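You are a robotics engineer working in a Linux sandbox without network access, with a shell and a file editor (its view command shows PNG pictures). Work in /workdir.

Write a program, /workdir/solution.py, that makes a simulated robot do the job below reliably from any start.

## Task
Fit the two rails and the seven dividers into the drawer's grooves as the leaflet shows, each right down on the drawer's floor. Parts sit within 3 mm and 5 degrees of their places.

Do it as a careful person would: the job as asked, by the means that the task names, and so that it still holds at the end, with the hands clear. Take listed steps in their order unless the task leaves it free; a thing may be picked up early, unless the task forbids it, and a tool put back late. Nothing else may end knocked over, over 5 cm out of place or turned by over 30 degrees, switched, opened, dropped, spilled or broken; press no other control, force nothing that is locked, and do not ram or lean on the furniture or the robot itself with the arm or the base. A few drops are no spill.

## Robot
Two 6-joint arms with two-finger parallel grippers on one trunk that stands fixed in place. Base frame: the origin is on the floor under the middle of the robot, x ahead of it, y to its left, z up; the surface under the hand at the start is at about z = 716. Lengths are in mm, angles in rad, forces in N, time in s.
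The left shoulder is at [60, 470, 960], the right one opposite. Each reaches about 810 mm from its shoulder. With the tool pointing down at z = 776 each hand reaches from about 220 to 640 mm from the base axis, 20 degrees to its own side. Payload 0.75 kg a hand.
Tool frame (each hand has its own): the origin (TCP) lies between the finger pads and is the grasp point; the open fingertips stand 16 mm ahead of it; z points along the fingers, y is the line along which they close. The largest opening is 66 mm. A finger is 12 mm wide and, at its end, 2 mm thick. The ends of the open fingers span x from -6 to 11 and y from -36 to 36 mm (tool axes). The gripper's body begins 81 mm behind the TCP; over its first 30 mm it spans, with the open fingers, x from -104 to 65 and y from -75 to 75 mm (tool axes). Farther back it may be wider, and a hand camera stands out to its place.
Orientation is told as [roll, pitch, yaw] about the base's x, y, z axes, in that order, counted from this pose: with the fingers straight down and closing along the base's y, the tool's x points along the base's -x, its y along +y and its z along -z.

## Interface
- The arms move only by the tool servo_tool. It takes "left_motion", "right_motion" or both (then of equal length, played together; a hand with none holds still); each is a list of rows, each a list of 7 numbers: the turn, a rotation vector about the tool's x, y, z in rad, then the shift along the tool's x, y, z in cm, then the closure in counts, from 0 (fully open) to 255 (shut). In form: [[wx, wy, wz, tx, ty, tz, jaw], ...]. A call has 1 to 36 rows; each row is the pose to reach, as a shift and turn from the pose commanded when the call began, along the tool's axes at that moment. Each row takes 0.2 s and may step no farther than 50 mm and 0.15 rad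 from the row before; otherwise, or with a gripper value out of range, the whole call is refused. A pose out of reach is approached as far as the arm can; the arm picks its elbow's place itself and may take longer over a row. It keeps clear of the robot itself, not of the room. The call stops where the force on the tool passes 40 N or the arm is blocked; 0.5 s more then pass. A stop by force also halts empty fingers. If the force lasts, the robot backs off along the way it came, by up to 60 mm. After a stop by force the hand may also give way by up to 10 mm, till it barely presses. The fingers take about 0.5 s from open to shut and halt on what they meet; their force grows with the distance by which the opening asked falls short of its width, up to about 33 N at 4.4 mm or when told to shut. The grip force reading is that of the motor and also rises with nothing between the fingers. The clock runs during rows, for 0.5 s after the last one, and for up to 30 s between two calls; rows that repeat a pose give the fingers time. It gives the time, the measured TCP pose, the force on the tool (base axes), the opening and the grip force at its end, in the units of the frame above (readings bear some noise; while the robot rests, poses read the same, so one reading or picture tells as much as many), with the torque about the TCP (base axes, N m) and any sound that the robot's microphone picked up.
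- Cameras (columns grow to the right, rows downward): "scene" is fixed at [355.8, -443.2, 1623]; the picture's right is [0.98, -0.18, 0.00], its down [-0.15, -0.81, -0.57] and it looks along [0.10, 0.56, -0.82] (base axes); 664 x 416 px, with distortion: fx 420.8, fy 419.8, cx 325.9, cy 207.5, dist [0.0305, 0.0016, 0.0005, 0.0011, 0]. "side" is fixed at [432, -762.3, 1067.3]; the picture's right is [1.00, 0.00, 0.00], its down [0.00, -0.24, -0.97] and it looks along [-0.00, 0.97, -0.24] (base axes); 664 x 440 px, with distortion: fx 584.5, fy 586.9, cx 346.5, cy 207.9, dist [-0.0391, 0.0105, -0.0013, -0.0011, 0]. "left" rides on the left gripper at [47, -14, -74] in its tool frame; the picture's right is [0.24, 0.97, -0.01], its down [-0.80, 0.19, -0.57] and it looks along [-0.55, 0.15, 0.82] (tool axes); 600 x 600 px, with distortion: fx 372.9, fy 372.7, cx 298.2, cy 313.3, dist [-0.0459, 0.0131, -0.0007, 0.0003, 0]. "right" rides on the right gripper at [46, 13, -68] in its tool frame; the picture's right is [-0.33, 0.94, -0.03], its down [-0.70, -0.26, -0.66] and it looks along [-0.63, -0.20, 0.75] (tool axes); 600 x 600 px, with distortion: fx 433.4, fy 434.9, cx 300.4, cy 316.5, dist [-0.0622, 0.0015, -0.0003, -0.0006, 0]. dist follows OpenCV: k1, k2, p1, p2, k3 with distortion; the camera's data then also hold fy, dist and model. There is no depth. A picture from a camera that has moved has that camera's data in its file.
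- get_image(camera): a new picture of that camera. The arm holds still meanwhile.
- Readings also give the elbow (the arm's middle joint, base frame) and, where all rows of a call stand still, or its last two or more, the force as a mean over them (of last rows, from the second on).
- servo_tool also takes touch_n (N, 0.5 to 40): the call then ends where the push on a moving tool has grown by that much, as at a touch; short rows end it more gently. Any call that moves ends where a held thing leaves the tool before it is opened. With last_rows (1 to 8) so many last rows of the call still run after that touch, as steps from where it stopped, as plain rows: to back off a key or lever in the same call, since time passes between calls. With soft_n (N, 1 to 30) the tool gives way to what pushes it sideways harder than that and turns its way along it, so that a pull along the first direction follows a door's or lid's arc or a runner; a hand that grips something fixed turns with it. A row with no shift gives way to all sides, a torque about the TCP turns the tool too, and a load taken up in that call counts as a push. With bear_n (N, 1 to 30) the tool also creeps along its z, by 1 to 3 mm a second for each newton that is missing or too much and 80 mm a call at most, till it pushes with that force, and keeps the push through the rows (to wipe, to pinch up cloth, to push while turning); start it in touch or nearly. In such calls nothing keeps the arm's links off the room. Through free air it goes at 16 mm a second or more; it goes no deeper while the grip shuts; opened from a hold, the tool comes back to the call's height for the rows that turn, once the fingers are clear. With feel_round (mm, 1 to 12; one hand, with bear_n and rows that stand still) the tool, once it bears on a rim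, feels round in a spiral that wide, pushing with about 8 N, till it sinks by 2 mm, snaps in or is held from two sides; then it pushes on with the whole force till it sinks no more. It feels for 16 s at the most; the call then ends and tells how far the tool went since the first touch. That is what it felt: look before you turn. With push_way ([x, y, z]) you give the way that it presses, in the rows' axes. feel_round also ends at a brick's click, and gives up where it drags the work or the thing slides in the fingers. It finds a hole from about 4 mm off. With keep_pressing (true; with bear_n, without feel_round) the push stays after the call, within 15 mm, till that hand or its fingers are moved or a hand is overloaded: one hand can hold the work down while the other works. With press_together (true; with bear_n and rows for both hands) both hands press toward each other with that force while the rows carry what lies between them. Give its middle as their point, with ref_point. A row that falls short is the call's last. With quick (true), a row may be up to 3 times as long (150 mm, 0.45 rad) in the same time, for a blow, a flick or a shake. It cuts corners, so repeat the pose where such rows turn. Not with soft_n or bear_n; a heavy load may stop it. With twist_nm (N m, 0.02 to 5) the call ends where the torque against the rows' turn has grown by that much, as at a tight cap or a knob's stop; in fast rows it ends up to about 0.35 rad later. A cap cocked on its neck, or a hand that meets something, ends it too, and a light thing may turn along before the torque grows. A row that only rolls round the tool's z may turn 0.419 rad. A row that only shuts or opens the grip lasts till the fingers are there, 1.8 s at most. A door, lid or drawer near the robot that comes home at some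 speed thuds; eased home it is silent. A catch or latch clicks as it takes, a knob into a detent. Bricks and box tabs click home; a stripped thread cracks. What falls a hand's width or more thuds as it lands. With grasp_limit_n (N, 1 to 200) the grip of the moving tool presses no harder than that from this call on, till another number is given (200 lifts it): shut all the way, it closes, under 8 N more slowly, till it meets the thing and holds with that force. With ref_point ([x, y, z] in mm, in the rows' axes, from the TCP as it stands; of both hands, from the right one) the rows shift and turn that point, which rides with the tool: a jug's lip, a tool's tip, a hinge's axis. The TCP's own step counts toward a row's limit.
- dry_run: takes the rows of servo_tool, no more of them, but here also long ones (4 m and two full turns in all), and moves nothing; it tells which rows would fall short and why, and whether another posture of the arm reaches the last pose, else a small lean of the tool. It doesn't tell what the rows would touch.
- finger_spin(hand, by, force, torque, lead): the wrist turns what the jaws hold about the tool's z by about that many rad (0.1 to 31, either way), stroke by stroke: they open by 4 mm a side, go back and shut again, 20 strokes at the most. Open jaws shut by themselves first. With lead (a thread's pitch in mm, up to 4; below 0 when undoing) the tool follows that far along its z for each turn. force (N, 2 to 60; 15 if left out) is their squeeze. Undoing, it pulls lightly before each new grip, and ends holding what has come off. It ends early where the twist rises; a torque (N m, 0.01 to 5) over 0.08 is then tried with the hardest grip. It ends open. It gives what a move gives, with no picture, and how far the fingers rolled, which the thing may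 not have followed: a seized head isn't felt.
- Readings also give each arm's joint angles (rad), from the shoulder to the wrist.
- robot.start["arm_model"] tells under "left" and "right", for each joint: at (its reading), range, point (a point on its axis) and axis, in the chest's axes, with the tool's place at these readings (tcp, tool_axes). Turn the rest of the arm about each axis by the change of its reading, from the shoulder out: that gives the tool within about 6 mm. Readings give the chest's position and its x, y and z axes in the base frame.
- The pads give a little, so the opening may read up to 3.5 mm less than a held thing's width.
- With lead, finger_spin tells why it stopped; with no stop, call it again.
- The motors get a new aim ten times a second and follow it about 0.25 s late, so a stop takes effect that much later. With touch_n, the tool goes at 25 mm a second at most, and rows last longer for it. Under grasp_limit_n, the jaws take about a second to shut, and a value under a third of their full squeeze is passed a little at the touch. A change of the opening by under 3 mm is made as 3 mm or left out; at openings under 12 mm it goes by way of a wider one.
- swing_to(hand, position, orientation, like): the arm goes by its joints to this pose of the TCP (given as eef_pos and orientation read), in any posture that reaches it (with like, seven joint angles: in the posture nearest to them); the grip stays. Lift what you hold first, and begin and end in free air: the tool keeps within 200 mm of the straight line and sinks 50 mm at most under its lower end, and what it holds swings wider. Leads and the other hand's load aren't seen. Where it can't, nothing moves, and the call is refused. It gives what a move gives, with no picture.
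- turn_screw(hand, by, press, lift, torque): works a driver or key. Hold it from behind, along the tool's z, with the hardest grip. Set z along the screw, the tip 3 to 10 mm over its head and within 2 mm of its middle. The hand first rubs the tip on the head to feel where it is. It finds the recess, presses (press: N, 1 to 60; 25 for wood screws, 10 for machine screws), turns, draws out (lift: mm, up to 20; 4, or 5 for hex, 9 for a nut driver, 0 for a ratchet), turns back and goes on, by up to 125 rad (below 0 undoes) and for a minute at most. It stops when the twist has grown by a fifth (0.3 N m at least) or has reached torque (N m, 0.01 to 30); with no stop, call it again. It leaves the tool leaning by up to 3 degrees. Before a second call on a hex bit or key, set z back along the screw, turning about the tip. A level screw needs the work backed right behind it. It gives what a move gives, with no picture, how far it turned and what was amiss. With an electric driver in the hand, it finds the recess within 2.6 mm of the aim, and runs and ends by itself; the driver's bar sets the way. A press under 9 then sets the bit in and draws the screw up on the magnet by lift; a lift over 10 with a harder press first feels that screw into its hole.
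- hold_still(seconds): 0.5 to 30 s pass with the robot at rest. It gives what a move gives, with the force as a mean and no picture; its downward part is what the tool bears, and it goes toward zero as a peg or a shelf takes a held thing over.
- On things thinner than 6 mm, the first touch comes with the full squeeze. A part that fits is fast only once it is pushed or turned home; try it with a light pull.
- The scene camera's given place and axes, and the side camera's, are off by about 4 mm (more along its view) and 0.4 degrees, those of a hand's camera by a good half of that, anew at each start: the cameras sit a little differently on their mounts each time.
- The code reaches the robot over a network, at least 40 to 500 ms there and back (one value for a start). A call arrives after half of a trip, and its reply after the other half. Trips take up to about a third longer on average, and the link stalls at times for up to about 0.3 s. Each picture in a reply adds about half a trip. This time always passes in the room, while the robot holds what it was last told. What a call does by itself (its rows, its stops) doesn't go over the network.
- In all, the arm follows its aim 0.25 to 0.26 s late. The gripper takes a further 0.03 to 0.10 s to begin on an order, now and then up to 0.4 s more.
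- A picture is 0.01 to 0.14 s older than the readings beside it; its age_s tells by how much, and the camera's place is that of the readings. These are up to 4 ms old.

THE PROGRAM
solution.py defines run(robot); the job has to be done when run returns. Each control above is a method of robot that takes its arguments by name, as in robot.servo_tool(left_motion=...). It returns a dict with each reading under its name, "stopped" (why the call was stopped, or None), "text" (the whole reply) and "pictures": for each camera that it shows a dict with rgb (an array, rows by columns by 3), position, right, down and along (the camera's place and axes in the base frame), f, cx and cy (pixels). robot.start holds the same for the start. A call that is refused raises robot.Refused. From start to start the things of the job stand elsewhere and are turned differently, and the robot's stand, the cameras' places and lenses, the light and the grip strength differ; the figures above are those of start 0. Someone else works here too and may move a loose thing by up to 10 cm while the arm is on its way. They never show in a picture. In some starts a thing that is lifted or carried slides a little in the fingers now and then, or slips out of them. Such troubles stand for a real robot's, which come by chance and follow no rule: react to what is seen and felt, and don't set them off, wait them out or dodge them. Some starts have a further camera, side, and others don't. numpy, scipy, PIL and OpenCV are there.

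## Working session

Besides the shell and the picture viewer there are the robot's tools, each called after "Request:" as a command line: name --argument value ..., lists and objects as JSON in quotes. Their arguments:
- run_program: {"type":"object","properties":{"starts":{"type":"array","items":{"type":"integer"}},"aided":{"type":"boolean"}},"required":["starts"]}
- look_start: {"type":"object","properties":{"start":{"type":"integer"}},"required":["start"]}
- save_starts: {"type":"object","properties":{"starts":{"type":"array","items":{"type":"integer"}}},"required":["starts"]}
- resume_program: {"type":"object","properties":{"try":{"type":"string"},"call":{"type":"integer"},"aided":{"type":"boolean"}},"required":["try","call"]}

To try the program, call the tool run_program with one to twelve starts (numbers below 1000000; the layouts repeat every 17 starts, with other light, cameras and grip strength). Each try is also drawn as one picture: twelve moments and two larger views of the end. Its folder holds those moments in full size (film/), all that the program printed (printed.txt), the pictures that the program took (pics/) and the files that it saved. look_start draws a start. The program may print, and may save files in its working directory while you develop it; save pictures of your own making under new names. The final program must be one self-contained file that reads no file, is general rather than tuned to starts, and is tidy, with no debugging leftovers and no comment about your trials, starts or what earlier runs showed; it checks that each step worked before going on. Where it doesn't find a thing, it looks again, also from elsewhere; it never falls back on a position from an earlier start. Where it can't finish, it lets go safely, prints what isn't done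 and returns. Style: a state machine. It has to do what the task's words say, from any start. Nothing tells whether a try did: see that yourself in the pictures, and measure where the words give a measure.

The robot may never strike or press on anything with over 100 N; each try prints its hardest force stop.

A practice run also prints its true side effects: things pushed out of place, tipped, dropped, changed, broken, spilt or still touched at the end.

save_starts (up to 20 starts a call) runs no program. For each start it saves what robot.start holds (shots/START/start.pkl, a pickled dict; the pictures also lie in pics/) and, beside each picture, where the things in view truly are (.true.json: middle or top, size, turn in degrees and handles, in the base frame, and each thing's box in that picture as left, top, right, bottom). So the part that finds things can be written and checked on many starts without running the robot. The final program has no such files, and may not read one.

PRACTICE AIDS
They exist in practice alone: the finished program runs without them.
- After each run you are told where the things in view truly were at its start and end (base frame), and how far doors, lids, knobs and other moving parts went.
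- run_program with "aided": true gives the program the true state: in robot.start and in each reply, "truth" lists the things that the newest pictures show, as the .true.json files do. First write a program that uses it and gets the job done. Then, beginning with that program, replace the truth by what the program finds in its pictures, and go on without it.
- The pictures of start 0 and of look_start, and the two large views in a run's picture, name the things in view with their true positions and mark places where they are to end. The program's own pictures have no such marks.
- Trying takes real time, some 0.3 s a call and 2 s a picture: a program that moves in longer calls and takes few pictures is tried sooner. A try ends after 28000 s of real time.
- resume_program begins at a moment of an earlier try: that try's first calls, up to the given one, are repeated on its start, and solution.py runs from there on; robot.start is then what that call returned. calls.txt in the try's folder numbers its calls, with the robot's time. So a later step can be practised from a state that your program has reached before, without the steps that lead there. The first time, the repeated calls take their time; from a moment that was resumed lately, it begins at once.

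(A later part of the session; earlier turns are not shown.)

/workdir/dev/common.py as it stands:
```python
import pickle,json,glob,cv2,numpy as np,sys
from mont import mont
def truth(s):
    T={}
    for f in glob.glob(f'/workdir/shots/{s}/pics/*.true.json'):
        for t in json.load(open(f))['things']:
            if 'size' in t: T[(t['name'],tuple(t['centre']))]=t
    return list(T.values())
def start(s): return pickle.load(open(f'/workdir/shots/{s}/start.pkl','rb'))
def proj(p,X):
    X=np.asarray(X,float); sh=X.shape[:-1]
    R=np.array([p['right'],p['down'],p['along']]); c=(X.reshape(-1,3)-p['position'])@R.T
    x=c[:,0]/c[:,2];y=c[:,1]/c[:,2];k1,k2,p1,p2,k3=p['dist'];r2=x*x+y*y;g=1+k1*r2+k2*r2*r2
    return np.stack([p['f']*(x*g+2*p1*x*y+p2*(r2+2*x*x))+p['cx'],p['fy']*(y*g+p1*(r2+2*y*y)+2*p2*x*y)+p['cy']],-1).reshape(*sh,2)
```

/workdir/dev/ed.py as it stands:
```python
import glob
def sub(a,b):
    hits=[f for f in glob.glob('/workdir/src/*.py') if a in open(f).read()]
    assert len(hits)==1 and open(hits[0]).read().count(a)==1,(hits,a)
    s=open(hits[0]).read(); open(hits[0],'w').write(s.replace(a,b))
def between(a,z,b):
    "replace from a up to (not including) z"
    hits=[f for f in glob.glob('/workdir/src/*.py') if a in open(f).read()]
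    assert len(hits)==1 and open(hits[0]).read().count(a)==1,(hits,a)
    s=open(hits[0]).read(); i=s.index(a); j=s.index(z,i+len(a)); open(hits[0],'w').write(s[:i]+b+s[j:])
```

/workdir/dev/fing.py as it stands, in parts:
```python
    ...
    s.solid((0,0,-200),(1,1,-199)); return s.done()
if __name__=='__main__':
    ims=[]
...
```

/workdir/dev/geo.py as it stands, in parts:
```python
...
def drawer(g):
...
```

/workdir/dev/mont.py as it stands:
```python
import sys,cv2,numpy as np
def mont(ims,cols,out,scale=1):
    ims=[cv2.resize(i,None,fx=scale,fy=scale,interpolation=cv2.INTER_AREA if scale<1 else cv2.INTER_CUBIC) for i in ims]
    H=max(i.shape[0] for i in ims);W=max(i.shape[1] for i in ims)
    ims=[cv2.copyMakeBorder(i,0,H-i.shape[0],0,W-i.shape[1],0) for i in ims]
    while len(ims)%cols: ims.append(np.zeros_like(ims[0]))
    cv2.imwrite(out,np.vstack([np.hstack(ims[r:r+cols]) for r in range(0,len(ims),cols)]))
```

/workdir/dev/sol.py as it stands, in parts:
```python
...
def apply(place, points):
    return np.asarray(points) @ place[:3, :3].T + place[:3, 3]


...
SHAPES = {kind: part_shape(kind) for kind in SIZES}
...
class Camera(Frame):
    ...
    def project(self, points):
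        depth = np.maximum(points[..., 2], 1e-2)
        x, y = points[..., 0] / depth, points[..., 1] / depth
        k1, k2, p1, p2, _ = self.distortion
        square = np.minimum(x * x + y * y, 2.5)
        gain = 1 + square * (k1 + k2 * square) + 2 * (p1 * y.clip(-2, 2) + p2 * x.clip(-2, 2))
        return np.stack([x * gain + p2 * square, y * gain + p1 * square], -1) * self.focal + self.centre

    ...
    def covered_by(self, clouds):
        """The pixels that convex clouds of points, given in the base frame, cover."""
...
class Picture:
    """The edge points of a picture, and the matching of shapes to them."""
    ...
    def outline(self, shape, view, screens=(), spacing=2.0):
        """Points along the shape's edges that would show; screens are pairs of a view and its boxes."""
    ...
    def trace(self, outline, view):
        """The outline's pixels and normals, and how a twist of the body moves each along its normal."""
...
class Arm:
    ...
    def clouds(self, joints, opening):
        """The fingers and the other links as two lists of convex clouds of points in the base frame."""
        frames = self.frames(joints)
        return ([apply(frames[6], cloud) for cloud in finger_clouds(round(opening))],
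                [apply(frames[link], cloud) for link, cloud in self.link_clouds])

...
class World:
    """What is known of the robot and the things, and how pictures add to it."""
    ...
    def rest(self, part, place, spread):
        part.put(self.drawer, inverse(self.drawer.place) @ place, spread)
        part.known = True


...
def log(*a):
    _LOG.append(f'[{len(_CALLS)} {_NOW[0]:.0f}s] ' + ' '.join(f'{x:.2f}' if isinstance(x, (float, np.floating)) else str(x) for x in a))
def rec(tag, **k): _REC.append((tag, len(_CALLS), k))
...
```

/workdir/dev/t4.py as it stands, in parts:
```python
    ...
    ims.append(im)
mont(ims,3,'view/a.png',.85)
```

Request:
run_program --starts '[9,3]' --aided true

```text
start 9: the program ran to its end; ended at 289 s after 130 calls; force stops 0; side effects: none; picture: runs/007_start9/film.png
truly, at the start (base frame, mm): grooved rail middle [351.0, 292.0, 754.0], turned -176.0 degrees; grooved rail middle [341.0, 369.0, 754.0], turned 169.0 degrees; long divider middle [305.0, -195.0, 754.0], turned 94.0 degrees; long divider middle [308.0, -246.0, 754.0], turned 94.0 degrees; short divider middle [448.0, -186.0, 754.0], turned 94.0 degrees; short divider middle [452.0, -236.0, 754.0], turned 94.0 degrees; short divider middle [447.0, -266.0, 754.0], turned 111.0 degrees; medium divider middle [311.0, -297.0, 754.0], turned 94.0 degrees; medium divider middle [315.0, -348.0, 754.0], turned 94.0 degrees; cutlery drawer middle [367.0, 59.0, 777.0], turned -86.0 degrees; drawer job board middle [368.0, 37.0, 730.0], turned -86.0 degrees; drawer leaflet middle [640.0, 81.0, 920.0], turned -86.0 degrees; drawer leaflet riser middle [642.0, 81.0, 752.0], turned -86.0 degrees
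truly, at the end (base frame, mm): grooved rail middle [351.0, 292.0, 754.0], turned -176.0 degrees; grooved rail middle [341.0, 369.0, 754.0], turned 169.0 degrees; long divider middle [305.0, -195.0, 754.0], turned 94.0 degrees; long divider middle [308.0, -246.0, 754.0], turned 94.0 degrees; short divider middle [448.0, -186.0, 754.0], turned 94.0 degrees; short divider middle [452.0, -236.0, 754.0], turned 94.0 degrees; short divider middle [447.0, -266.0, 754.0], turned 111.0 degrees; medium divider middle [311.0, -297.0, 754.0], turned 94.0 degrees; medium divider middle [315.0, -348.0, 754.0], turned 94.0 degrees; cutlery drawer middle [367.0, 59.0, 777.0], turned -86.0 degrees; drawer job board middle [368.0, 37.0, 730.0], turned -86.0 degrees; drawer leaflet middle [640.0, 81.0, 920.0], turned -86.0 degrees; drawer leaflet riser middle [642.0, 81.0, 752.0], turned -86.0 degrees
A [1.32 2.5  1.4  2.39] [ 1.61  0.69 -3.91  1.4  -1.96 -1.92]
B [0.67 1.37 0.87 2.01] [ 3.1   0.03 -4.04  1.22 -3.01 -1.73]
C [0.67 2.18 0.71 1.95] [ 3.37 -0.17 -4.23  0.93 -3.35 -1.86]
D [0.6  2.08 0.56 2.11] [ 3.09 -0.47 -4.47  0.74 -3.27 -1.93]
E [0.59 2.01 0.6  1.5 ] [ 3.25 -0.61 -4.26  0.79 -3.32 -2.23]
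F [0.68 2.39 0.51 1.69] [ 2.77 -0.56 -4.48  0.59 -3.19 -2.34]
G [0.79 3.01 0.55 2.05] [ 2.92 -0.41 -4.63  0.99 -3.08 -2.2 ]

start 3: the program ran to its end; ended at 281 s after 130 calls; force stops 0; side effects: none; picture: runs/007_start3/film.png
truly, at the start (base frame, mm): grooved rail middle [539.0, 223.0, 759.0], turned -180.0 degrees; grooved rail middle [591.0, 294.0, 759.0], turned -1.0 degrees; long divider middle [359.0, -238.0, 759.0], turned 76.0 degrees; long divider middle [346.0, -306.0, 759.0], turned 75.0 degrees; short divider middle [503.0, -273.0, 759.0], turned 76.0 degrees; short divider middle [491.0, -325.0, 759.0], turned 76.0 degrees; short divider middle [478.0, -376.0, 759.0], turned 76.0 degrees; medium divider middle [334.0, -341.0, 759.0], turned 76.0 degrees; medium divider middle [321.0, -392.0, 759.0], turned 76.0 degrees; cutlery drawer middle [499.0, -7.0, 783.0], turned -104.0 degrees; drawer job board middle [493.0, -29.0, 734.0], turned -104.0 degrees; drawer leaflet middle [757.0, -93.0, 924.0], turned -104.0 degrees
truly, at the end (base frame, mm): grooved rail middle [539.0, 223.0, 759.0], turned -180.0 degrees; grooved rail middle [591.0, 294.0, 759.0], turned -1.0 degrees; long divider middle [359.0, -238.0, 759.0], turned 76.0 degrees; long divider middle [346.0, -306.0, 759.0], turned 75.0 degrees; short divider middle [503.0, -273.0, 759.0], turned 76.0 degrees; short divider middle [491.0, -325.0, 759.0], turned 76.0 degrees; short divider middle [478.0, -376.0, 759.0], turned 76.0 degrees; medium divider middle [334.0, -341.0, 759.0], turned 76.0 degrees; medium divider middle [321.0, -392.0, 759.0], turned 76.0 degrees; cutlery drawer middle [499.0, -7.0, 783.0], turned -104.0 degrees; drawer job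 board middle [493.0, -29.0, 734.0], turned -104.0 degrees; drawer leaflet middle [757.0, -93.0, 924.0], turned -104.0 degrees
A [1.04 2.22 0.8  2.41] [ 0.45  0.63 -5.29  1.11 -2.43 -0.84]
B [0.69 1.58 0.47 2.07] [ 2.1  -0.51 -5.32  0.93 -3.23 -0.85]
C [0.52 2.2  0.51 2.01] [ 2.63 -0.61 -5.64  0.97 -3.01 -0.93]
D [0.44 2.05 0.41 1.84] [ 2.68 -0.9  -5.78  1.02 -3.22 -1.23]
E [0.43 2.12 0.33 2.02] [ 2.5  -1.15 -5.53  0.91 -3.2  -1.15]
F [0.46 1.59 0.4  1.99] [ 2.57 -1.23 -5.66  0.78 -3.27 -1.07]
G [0.43 2.31 0.4  1.74] [ 2.68 -0.87 -5.69  0.8  -3.34 -1.05]
```

```bash
cd /workdir
cat > dev/ov.py <<'E'
from common import *
import sol
from sol import *
class Fake:
    def __init__(s,st): s.start=st
def rundir(r): return glob.glob(f'/workdir/runs/{r.split("_")[0].zfill(3)}_start{r.split("_")[1]}')[0]
class Run:
    def __init__(s,r):
        s.d=rundir(r); s.st,s.C=pickle.load(open(s.d+'/calls.pkl','rb')); s.R=pickle.load(open(s.d+'/rec.pkl','rb')); s.w=World(Fake(s.st))
        s.cams={c.name:c for c in s.w.fixed_cameras+[a.camera for a in s.w.arms]}; s.sees=[(n,k) for t,n,k in s.R if t=='see']
    def rgb(s,n): return cv2.imread(glob.glob(f'{s.d}/pics/{n:03d}_*.png')[0])[:,:,::-1]
    def pic(s,n,k):
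        cam=s.cams[k['cam']]; cam.parent=None; cam.local=k['eye']; cl=[]
        for a,(q,o,_) in zip(s.w.arms,k['arms']):
            f,l=a.clouds(q,o); cl+=f if a.side==cam.name else f+l
        return Picture(cam,s.rgb(n),cam.covered_by(cl))
    def shape(s,kind): return s.w.drawer.shape if kind=='drawer' else SHAPES[kind]
    def screens(s,k): return [(v,s.shape(kd).solids) for kd,v in k['others']]
def crop(p,shape,view,screens,label='',size=500,lines=True,box=None):
    o=p.outline(shape,view,screens,1.); uv=p.trace(o,view)[0]
    c=(uv.min(0)+uv.max(0))/2; r=max(np.ptp(uv,axis=0).max()/2+15,40)
    if box: c=p.camera.project(apply(view,box[:3])); r=box[3]
    z=size/(2*r); M=np.array([[z,0,size/2-z*c[0]],[0,z,size/2-z*c[1]]])
    im=cv2.warpAffine((255*(p.rgb[:,:,::-1]/255)**.7).astype(np.uint8),M,(size,size),flags=cv2.INTER_CUBIC)
    if lines:
        for pts,col in((p.pixels,(255,0,0)),(uv,(0,255,0))):
            e=np.rint(pts*z+M[:,2]).astype(int); e=e[((e>=0)&(e<size)).all(1)]; im[e[:,1],e[:,0]]=col
    cv2.putText(im,label,(4,18),0,.55,(0,0,255),2); return im
if __name__=='__main__':
    ims=[]
    for a in sys.argv[1:]:
        if '_' in a: r=Run(a); continue
        n,*rest=a.split(':'); n=int(n); ks=[k for m,k in r.sees if m==n and rest and k['kind'].startswith(rest[0])]
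        if not ks: im=cv2.resize((255*(r.rgb(n)[:,:,::-1]/255)**.7).astype(np.uint8),(500,500),interpolation=cv2.INTER_AREA); cv2.putText(im,a,(4,18),0,.55,(0,0,255),2); ims.append(im); continue
        k=ks[-1]; ims.append(crop(r.pic(n,k),r.shape(k['kind']),k['view'],r.screens(k),f'{a} {k["cam"]} {k["sup"]:.2f}',box=eval(rest[1]) if rest[1:] else None,lines=not rest[2:]))
    mont(ims,3 if len(ims)!=4 else 2,'view/a.png',1 if len(ims)<=6 else .8)
E
./build; grep -A4 '^\[\(91\|172\|179\|182\|189\|197\|282\|288\|290\|306\) ' runs/006_start9/log.txt | grep see | sed 's/  */ /g' | cut -c1-110; grep cand runs/006_start9/log.txt | sed 's/  */ /g' | cut -c1-100| head -32; ./py dev/ov.py 6_9 173:l 183:l 197:l 198:l 288:l 91:r
```

```text
1485 solution.py
[91 252s] see right drawer n 960 sup 0.65 chi 0.64 [-0.02 -0.01 0.02 -0.04 0.27 0.05]
[91 252s] see right rail n 1272 sup 0.66 chi 5.77 [ 0.32 0.32 0.17 -2.49 -1.64 0.95]
[92 252s] see left drawer n 812 sup 0.53 chi 0.69 [-0.11 -0.26 0. -0.43 0.18 0.24]
[92 252s] see left rail n 689 sup 0.50 chi 1.90 [ 0.04 0.03 -0.13 1.26 -0.09 -0.04]
[189 419s] see left drawer n 1703 sup 0.63 chi 6.51 [-0.2 0.04 -0.77 1.63 0.88 -0.93]
[189 419s] see left rail n 555 sup 0.20 chi 3.65 [-0.31 0.08 0.01 -1.04 -0.49 0.09]
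[189 419s] see left rail n 432 sup 0.59 chi 3.15 [ 0.02 -0.08 -0.03 0.41 0.56 0.58]
[189 419s] see left long n 214 sup 0.58 chi 6.55 [ -3.95 -0.54 5.16 -20.59 8.61 0.8 ]
[190 419s] see right drawer n 371 sup 0.70 chi 6.19 [ 1.12 0.51 -0.57 0.14 -1.88 2.72]
[190 419s] see right rail n 152 sup 0.04 chi 0.01 [-0. 0. -0. -0.01 -0.17 -0.06]
[190 419s] see right rail n 1210 sup 0.74 chi 17.79 [-0.29 0.94 -0.22 2.27 -0.87 2.07]
[190 419s] see right long n 154 sup 0.70 chi 9.09 [-0.45 -0.94 -0.17 11.28 -1.39 9.74]
[197 429s] see left drawer n 1705 sup 0.62 chi 0.75 [ 0.04 -0.01 0.03 0.07 0.16 -0.16]
[197 429s] see left rail n 555 sup 0.20 chi 3.69 [-0.32 0.08 0.01 -1. -0.45 0.09]
[197 429s] see left rail n 355 sup 0.59 chi 0.78 [ 0. -0.04 -0. 0.07 0.09 0. ]
[197 429s] see left long n 199 sup 0.63 chi 1.97 [-0.38 -0.06 0.71 -0.49 1.05 -1.89]
[198 429s] see right drawer n 84 sup 0.47 chi 3.97 [ 0.81 0.61 0.45 0.8 -2. 2.64]
[198 429s] see right rail n 83 sup 0.41 chi 2.21 [ 0.06 0.04 -0.37 0.91 0.07 -0.57]
[198 429s] see right rail n 1027 sup 0.74 chi 27.68 [ 0.01 0.31 0.42 5.54 -2.17 0.2 ]
[198 429s] see right long n 157 sup 0.79 chi 0.36 [-0.04 -0. -0.03 0.88 -0.36 -1.29]
[282 526s] see left drawer n 1647 sup 0.64 chi 0.58 [-0.02 0.11 -0.08 0.2 -0.02 -0.02]
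[282 526s] see left rail n 552 sup 0.18 chi 5.72 [-0.4 0.09 0. -1.37 -0.5 0.18]
[282 526s] see left rail n 327 sup 0.51 chi 0.74 [-0.01 -0.03 -0.01 0.1 0.08 -0.06]
[282 526s] see left long n 52 sup 0.48 chi 0.41 [ 0.36 -0.04 -0.02 0. 3.69 -0.04]
[283 526s] see right drawer n 421 sup 0.50 chi 14.25 [ 1.16 -0.14 1.35 0.85 -1.5 -0.48]
[283 526s] see right rail n 102 sup 0.13 chi 0.09 [-0.07 -0.04 0.05 -0.11 0.15 0.26]
[288 534s] see left drawer n 1733 sup 0.65 chi 0.24 [ 0.08 -0.02 0.06 -0.11 0.05 0.19]
[288 534s] see left rail n 551 sup 0.19 chi 5.27 [-0.4 0.08 0.02 -1.07 -0.59 0.14]
[288 534s] see left rail n 326 sup 0.49 chi 1.32 [-0.01 -0.04 -0.02 0.11 0.14 -0.05]
[288 534s] see left long n 126 sup 0.66 chi 2.08 [ 1.06 0.01 -0.85 -0.49 1.44 -0.27]
[289 534s] see right drawer n 1098 sup 0.39 chi 2.46 [-0.34 0.99 0.44 2.93 0.14 -0.03]
[289 534s] see right rail n 952 sup 0.15 chi 2.10 [-0.08 -0.28 0.93 -0.86 -2.11 -2.27]
[289 534s] see right rail n 861 sup 0.79 chi 9.16 [-1.2 -0.27 -0.66 0.72 2.16 1.97]
[289 534s] see right long n 225 sup 0.60 chi 0.43 [ 0. -0.07 -0.03 1.51 0.17 1.5 ]
[306 571s] see left drawer n 1272 sup 0.55 chi 6.68 [-0.2 -0.76 -0.23 -0.48 1.16 -0.09]
[306 571s] see left rail n 832 sup 0.38 chi 12.13 [ 0.13 0.32 0.33 10.42 0.58 0.02]
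[306 571s] see left rail n 479 sup 0.50 chi 0.92 [ 0.04 -0.01 0.04 -0.51 -0.2 0.02]
[306 571s] see left long n 200 sup 0.55 chi 0.69 [ 0.4 -0.01 2.33 -0.54 -8.11 -4.52]
[307 571s] see right drawer n 468 sup 0.77 chi 12.82 [ 0.93 -1.85 0.12 -3.4 -1.09 0.96]
[307 571s] see right rail n 227 sup 0.66 chi 12.17 [-0.83 0.04 1.7 1.6 2.25 1.12]
[307 571s] see right long n 182 sup 0.62 chi 4.34 [ -0.31 -0.7 -0.21 -11.23 0.76 1.79]
[61 198s] cand rail 2983.25 0.52 [339.77 369.8 754.16] 2.95 free TAKEN
[61 198s] cand rail 2929.15 0.51 [351.11 292.58 754.2 ] -3.07 free TAKEN
[170 372s] cand long 770.52 0.74 [ 310.37 -244.29 754.07] 0.08 free TAKEN
[170 372s] cand short 706.76 0.77 [ 449.91 -182.85 754.07] -3.08 free TAKEN
[170 372s] cand long 698.37 0.81 [ 306.6 -193.08 754.03] 0.07 free TAKEN
[170 372s] cand medium 570.20 0.74 [ 317.56 -345.59 754.14] 0.07 free TAKEN
[170 372s] cand short 568.61 0.67 [ 453.37 -233.6 754.11] -3.08 free TAKEN
[170 372s] cand medium 513.34 0.61 [ 313.92 -294.94 754.11] 0.07 free TAKEN
[170 372s] cand short 501.67 0.63 [ 448.56 -263.36 754.13] 0.37 free TAKENTraceback (most recent call last):
  File "/workdir/dev/ov.py", line 34, in <module>
    if not ks: im=cv2.resize((255*(r.rgb(n)[:,:,::-1]/255)**.7).astype(np.uint8),(500,500),interpolation=cv2.INTER_AREA); cv2.putText(im,a,(4,18),0,.55,(0,0,255),2); ims.append(im); continue
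                                   ~~~~~^^^
  File "/workdir/dev/ov.py", line 11, in rgb
    def rgb(s,n): return cv2.imread(glob.glob(f'{s.d}/pics/{n:03d}_*.png')[0])[:,:,::-1]
                                    ~~~~~~~~~~~~~~~~~~~~~~~~~~~~~~~~~~~~~~^^^
IndexError: list index out of range
```

View /workdir/view/a.png

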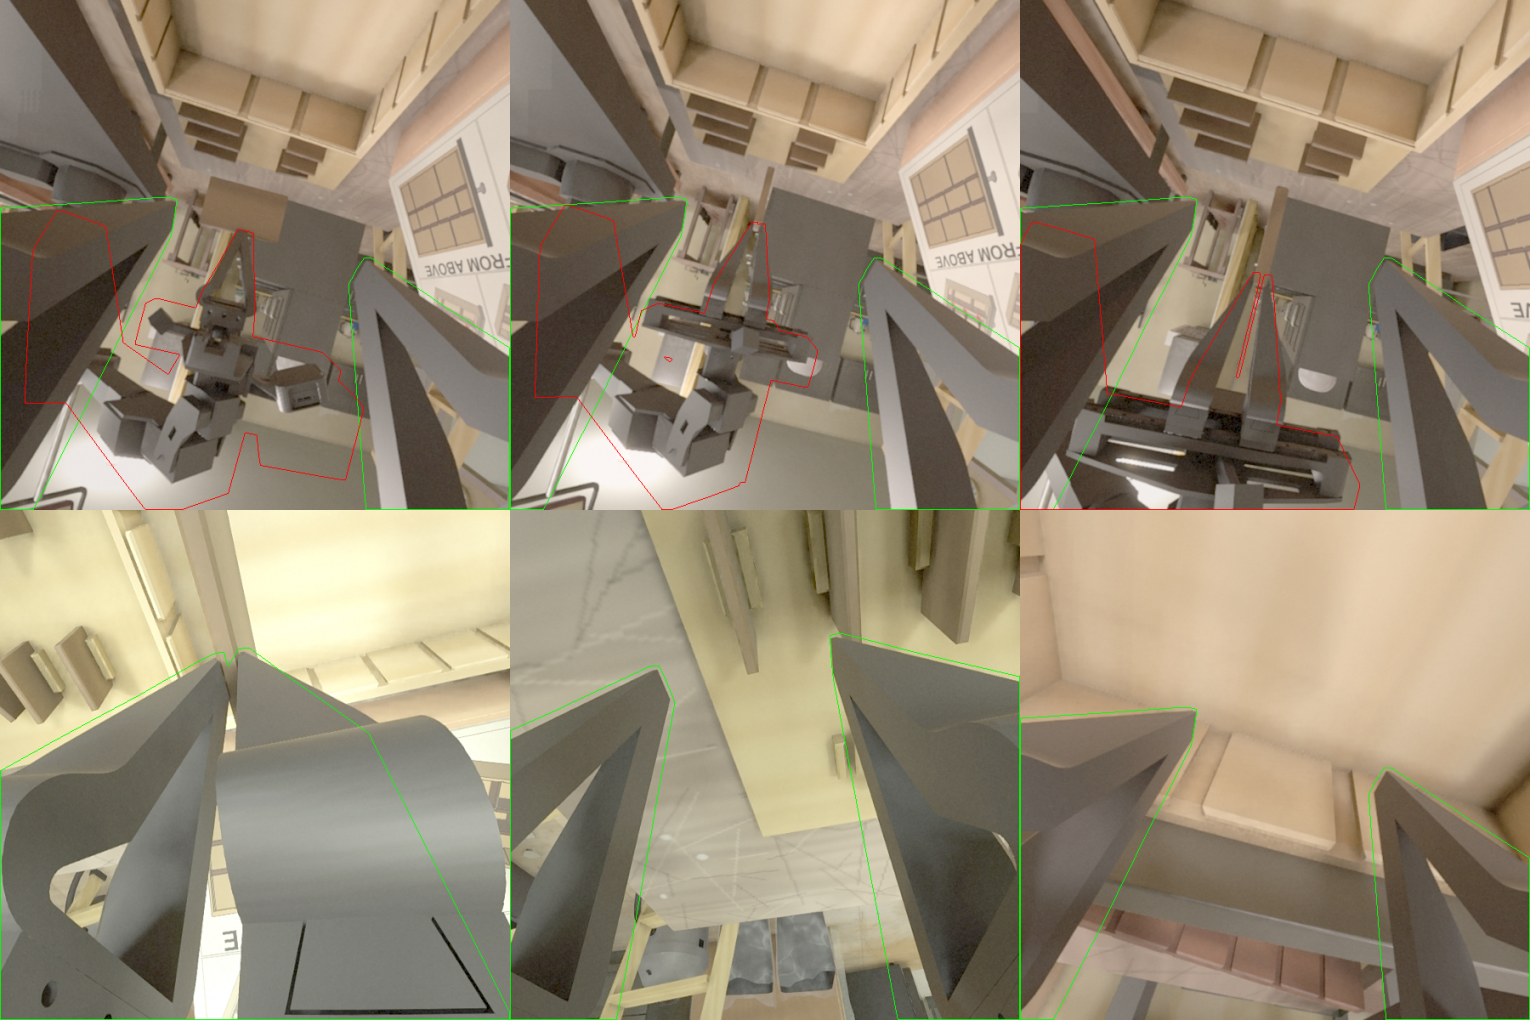

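```bash
cd /workdir && ls runs/006_start9/pics/*.png | wc -l; ls runs/006_start9/pics/ | grep png | sed 's/_.*//' | tr '\n' ' '; ls -la runs/006_start9 | awk '{print $5,$9}'
```

```text
144
000 000 000 000 001 002 003 013 017 023 027 030 032 035 038 043 047 051 055 058 060 063 065 068 070 072 075 077 080 082 089 095 102 103 110 111 114 115 122 123 126 127 129 130 132 133 139 140 142 146 153 160 161 169 170 172 173 175 176 178 179 181 182 188 189 191 193 195 198 200 203 211 214 221 222 229 230 232 233 242 243 245 246 253 255 263 264 270 271 278 279 281 282 284 285 293 294 297 298 305 306 308 309 315 316 318 319 325 326 328 333 337 344 345 352 353 355 356 363 364 366 367 370 371 376 377 379 384 391 395 402 407 411 414 419 420 428 429 435 436 442 443 445 446  
4096 .
4096 ..
5367187 calls.pkl
9143 calls.txt
4096 film
1474250 film.png
46359 log.txt
12288 pics
177 printed.txt
772310 rec.pkl
74570 solution.py
```

```bash
cd /workdir && ./py - <<'E'
s=open('dev/ov.py').read()
s=s.replace("    def rgb(s,n): return cv2.imread(glob.glob(f'{s.d}/pics/{n:03d}_*.png')[0])[:,:,::-1]","        num=lambda f:int(f.split('/')[-1].split('_')[0]); s.files=dict(zip([i+1 for i,c in enumerate(s.C) if c[0]=='get_image'],sorted([f for f in glob.glob(s.d+'/pics/*.png') if num(f)],key=num)))\n    def rgb(s,n): return cv2.imread(s.files[n])[:,:,::-1]")
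open('dev/ov.py','w').write(s)
E
rm view/a.png; ./py dev/ov.py 6_9 173:l 183:l 197:l 198:l 198:r 91:r
```

```text
(no output)
```

View /workdir/view/a.png

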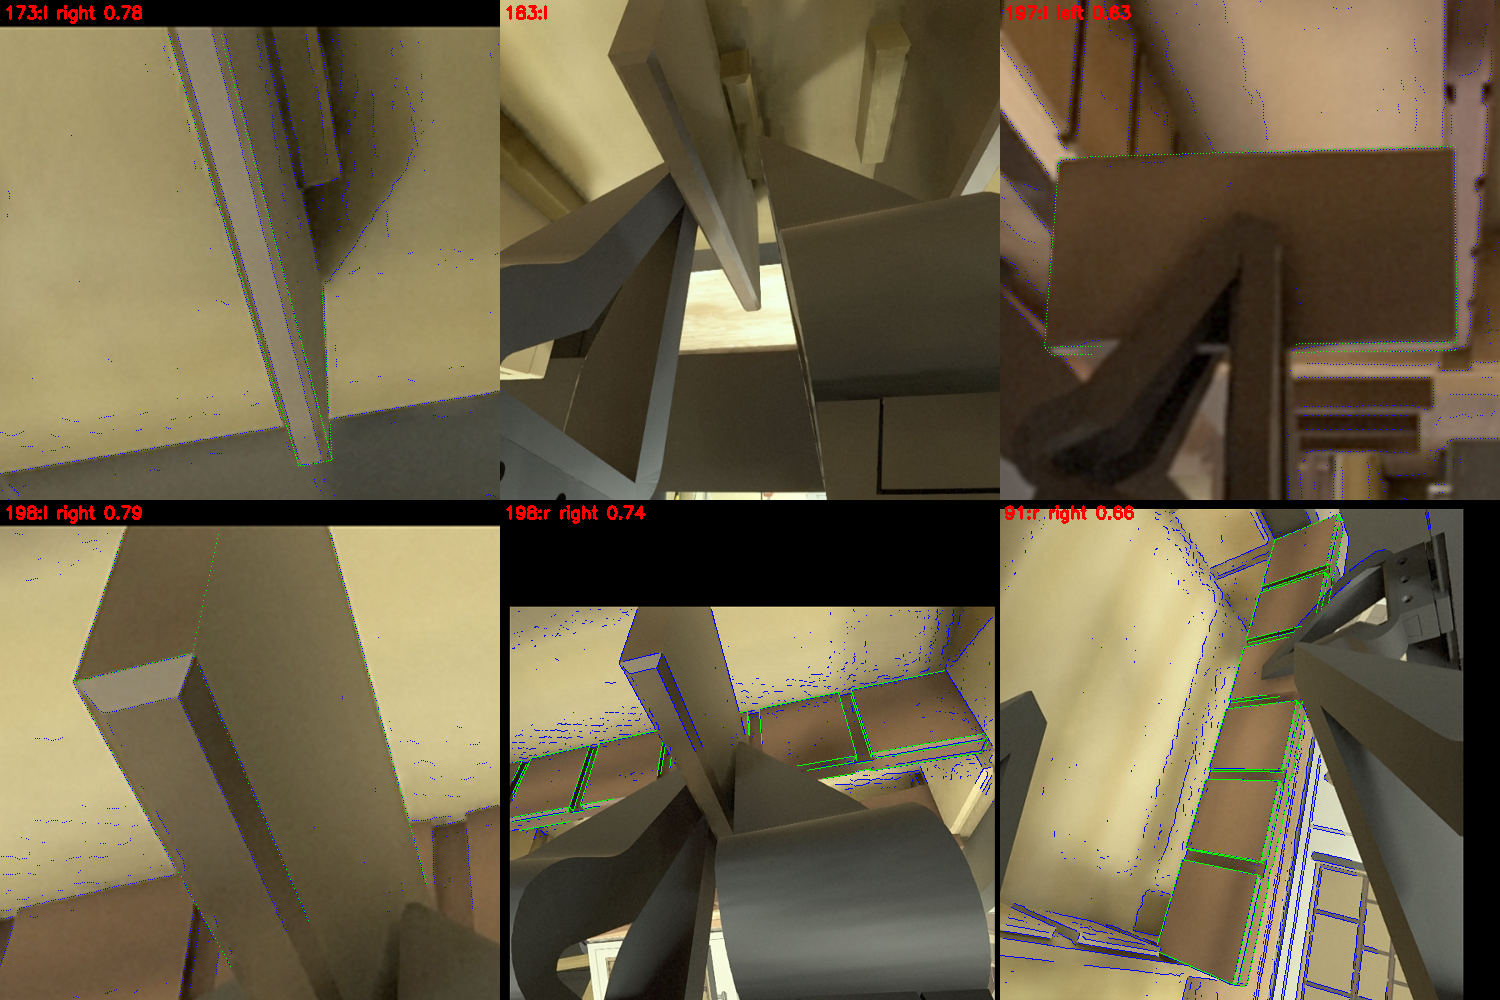

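```bash
cd /workdir && rm view/a.png; ./py dev/ov.py 6_9 '306:l:[47,0,-24,25]:n' '306:l:[-47,0,-24,25]:n' '378:s:[29,0,-24,25]:n' '91:r:[-147,0,-15,45]:n' '91:r:[147,0,-15,45]:n' '99:r:[-147,0,-15,45]:n' '99:r:[147,0,-15,45]:n' '75:r:[0,0,20,130]:n' 102
```

```text
(no output)
```

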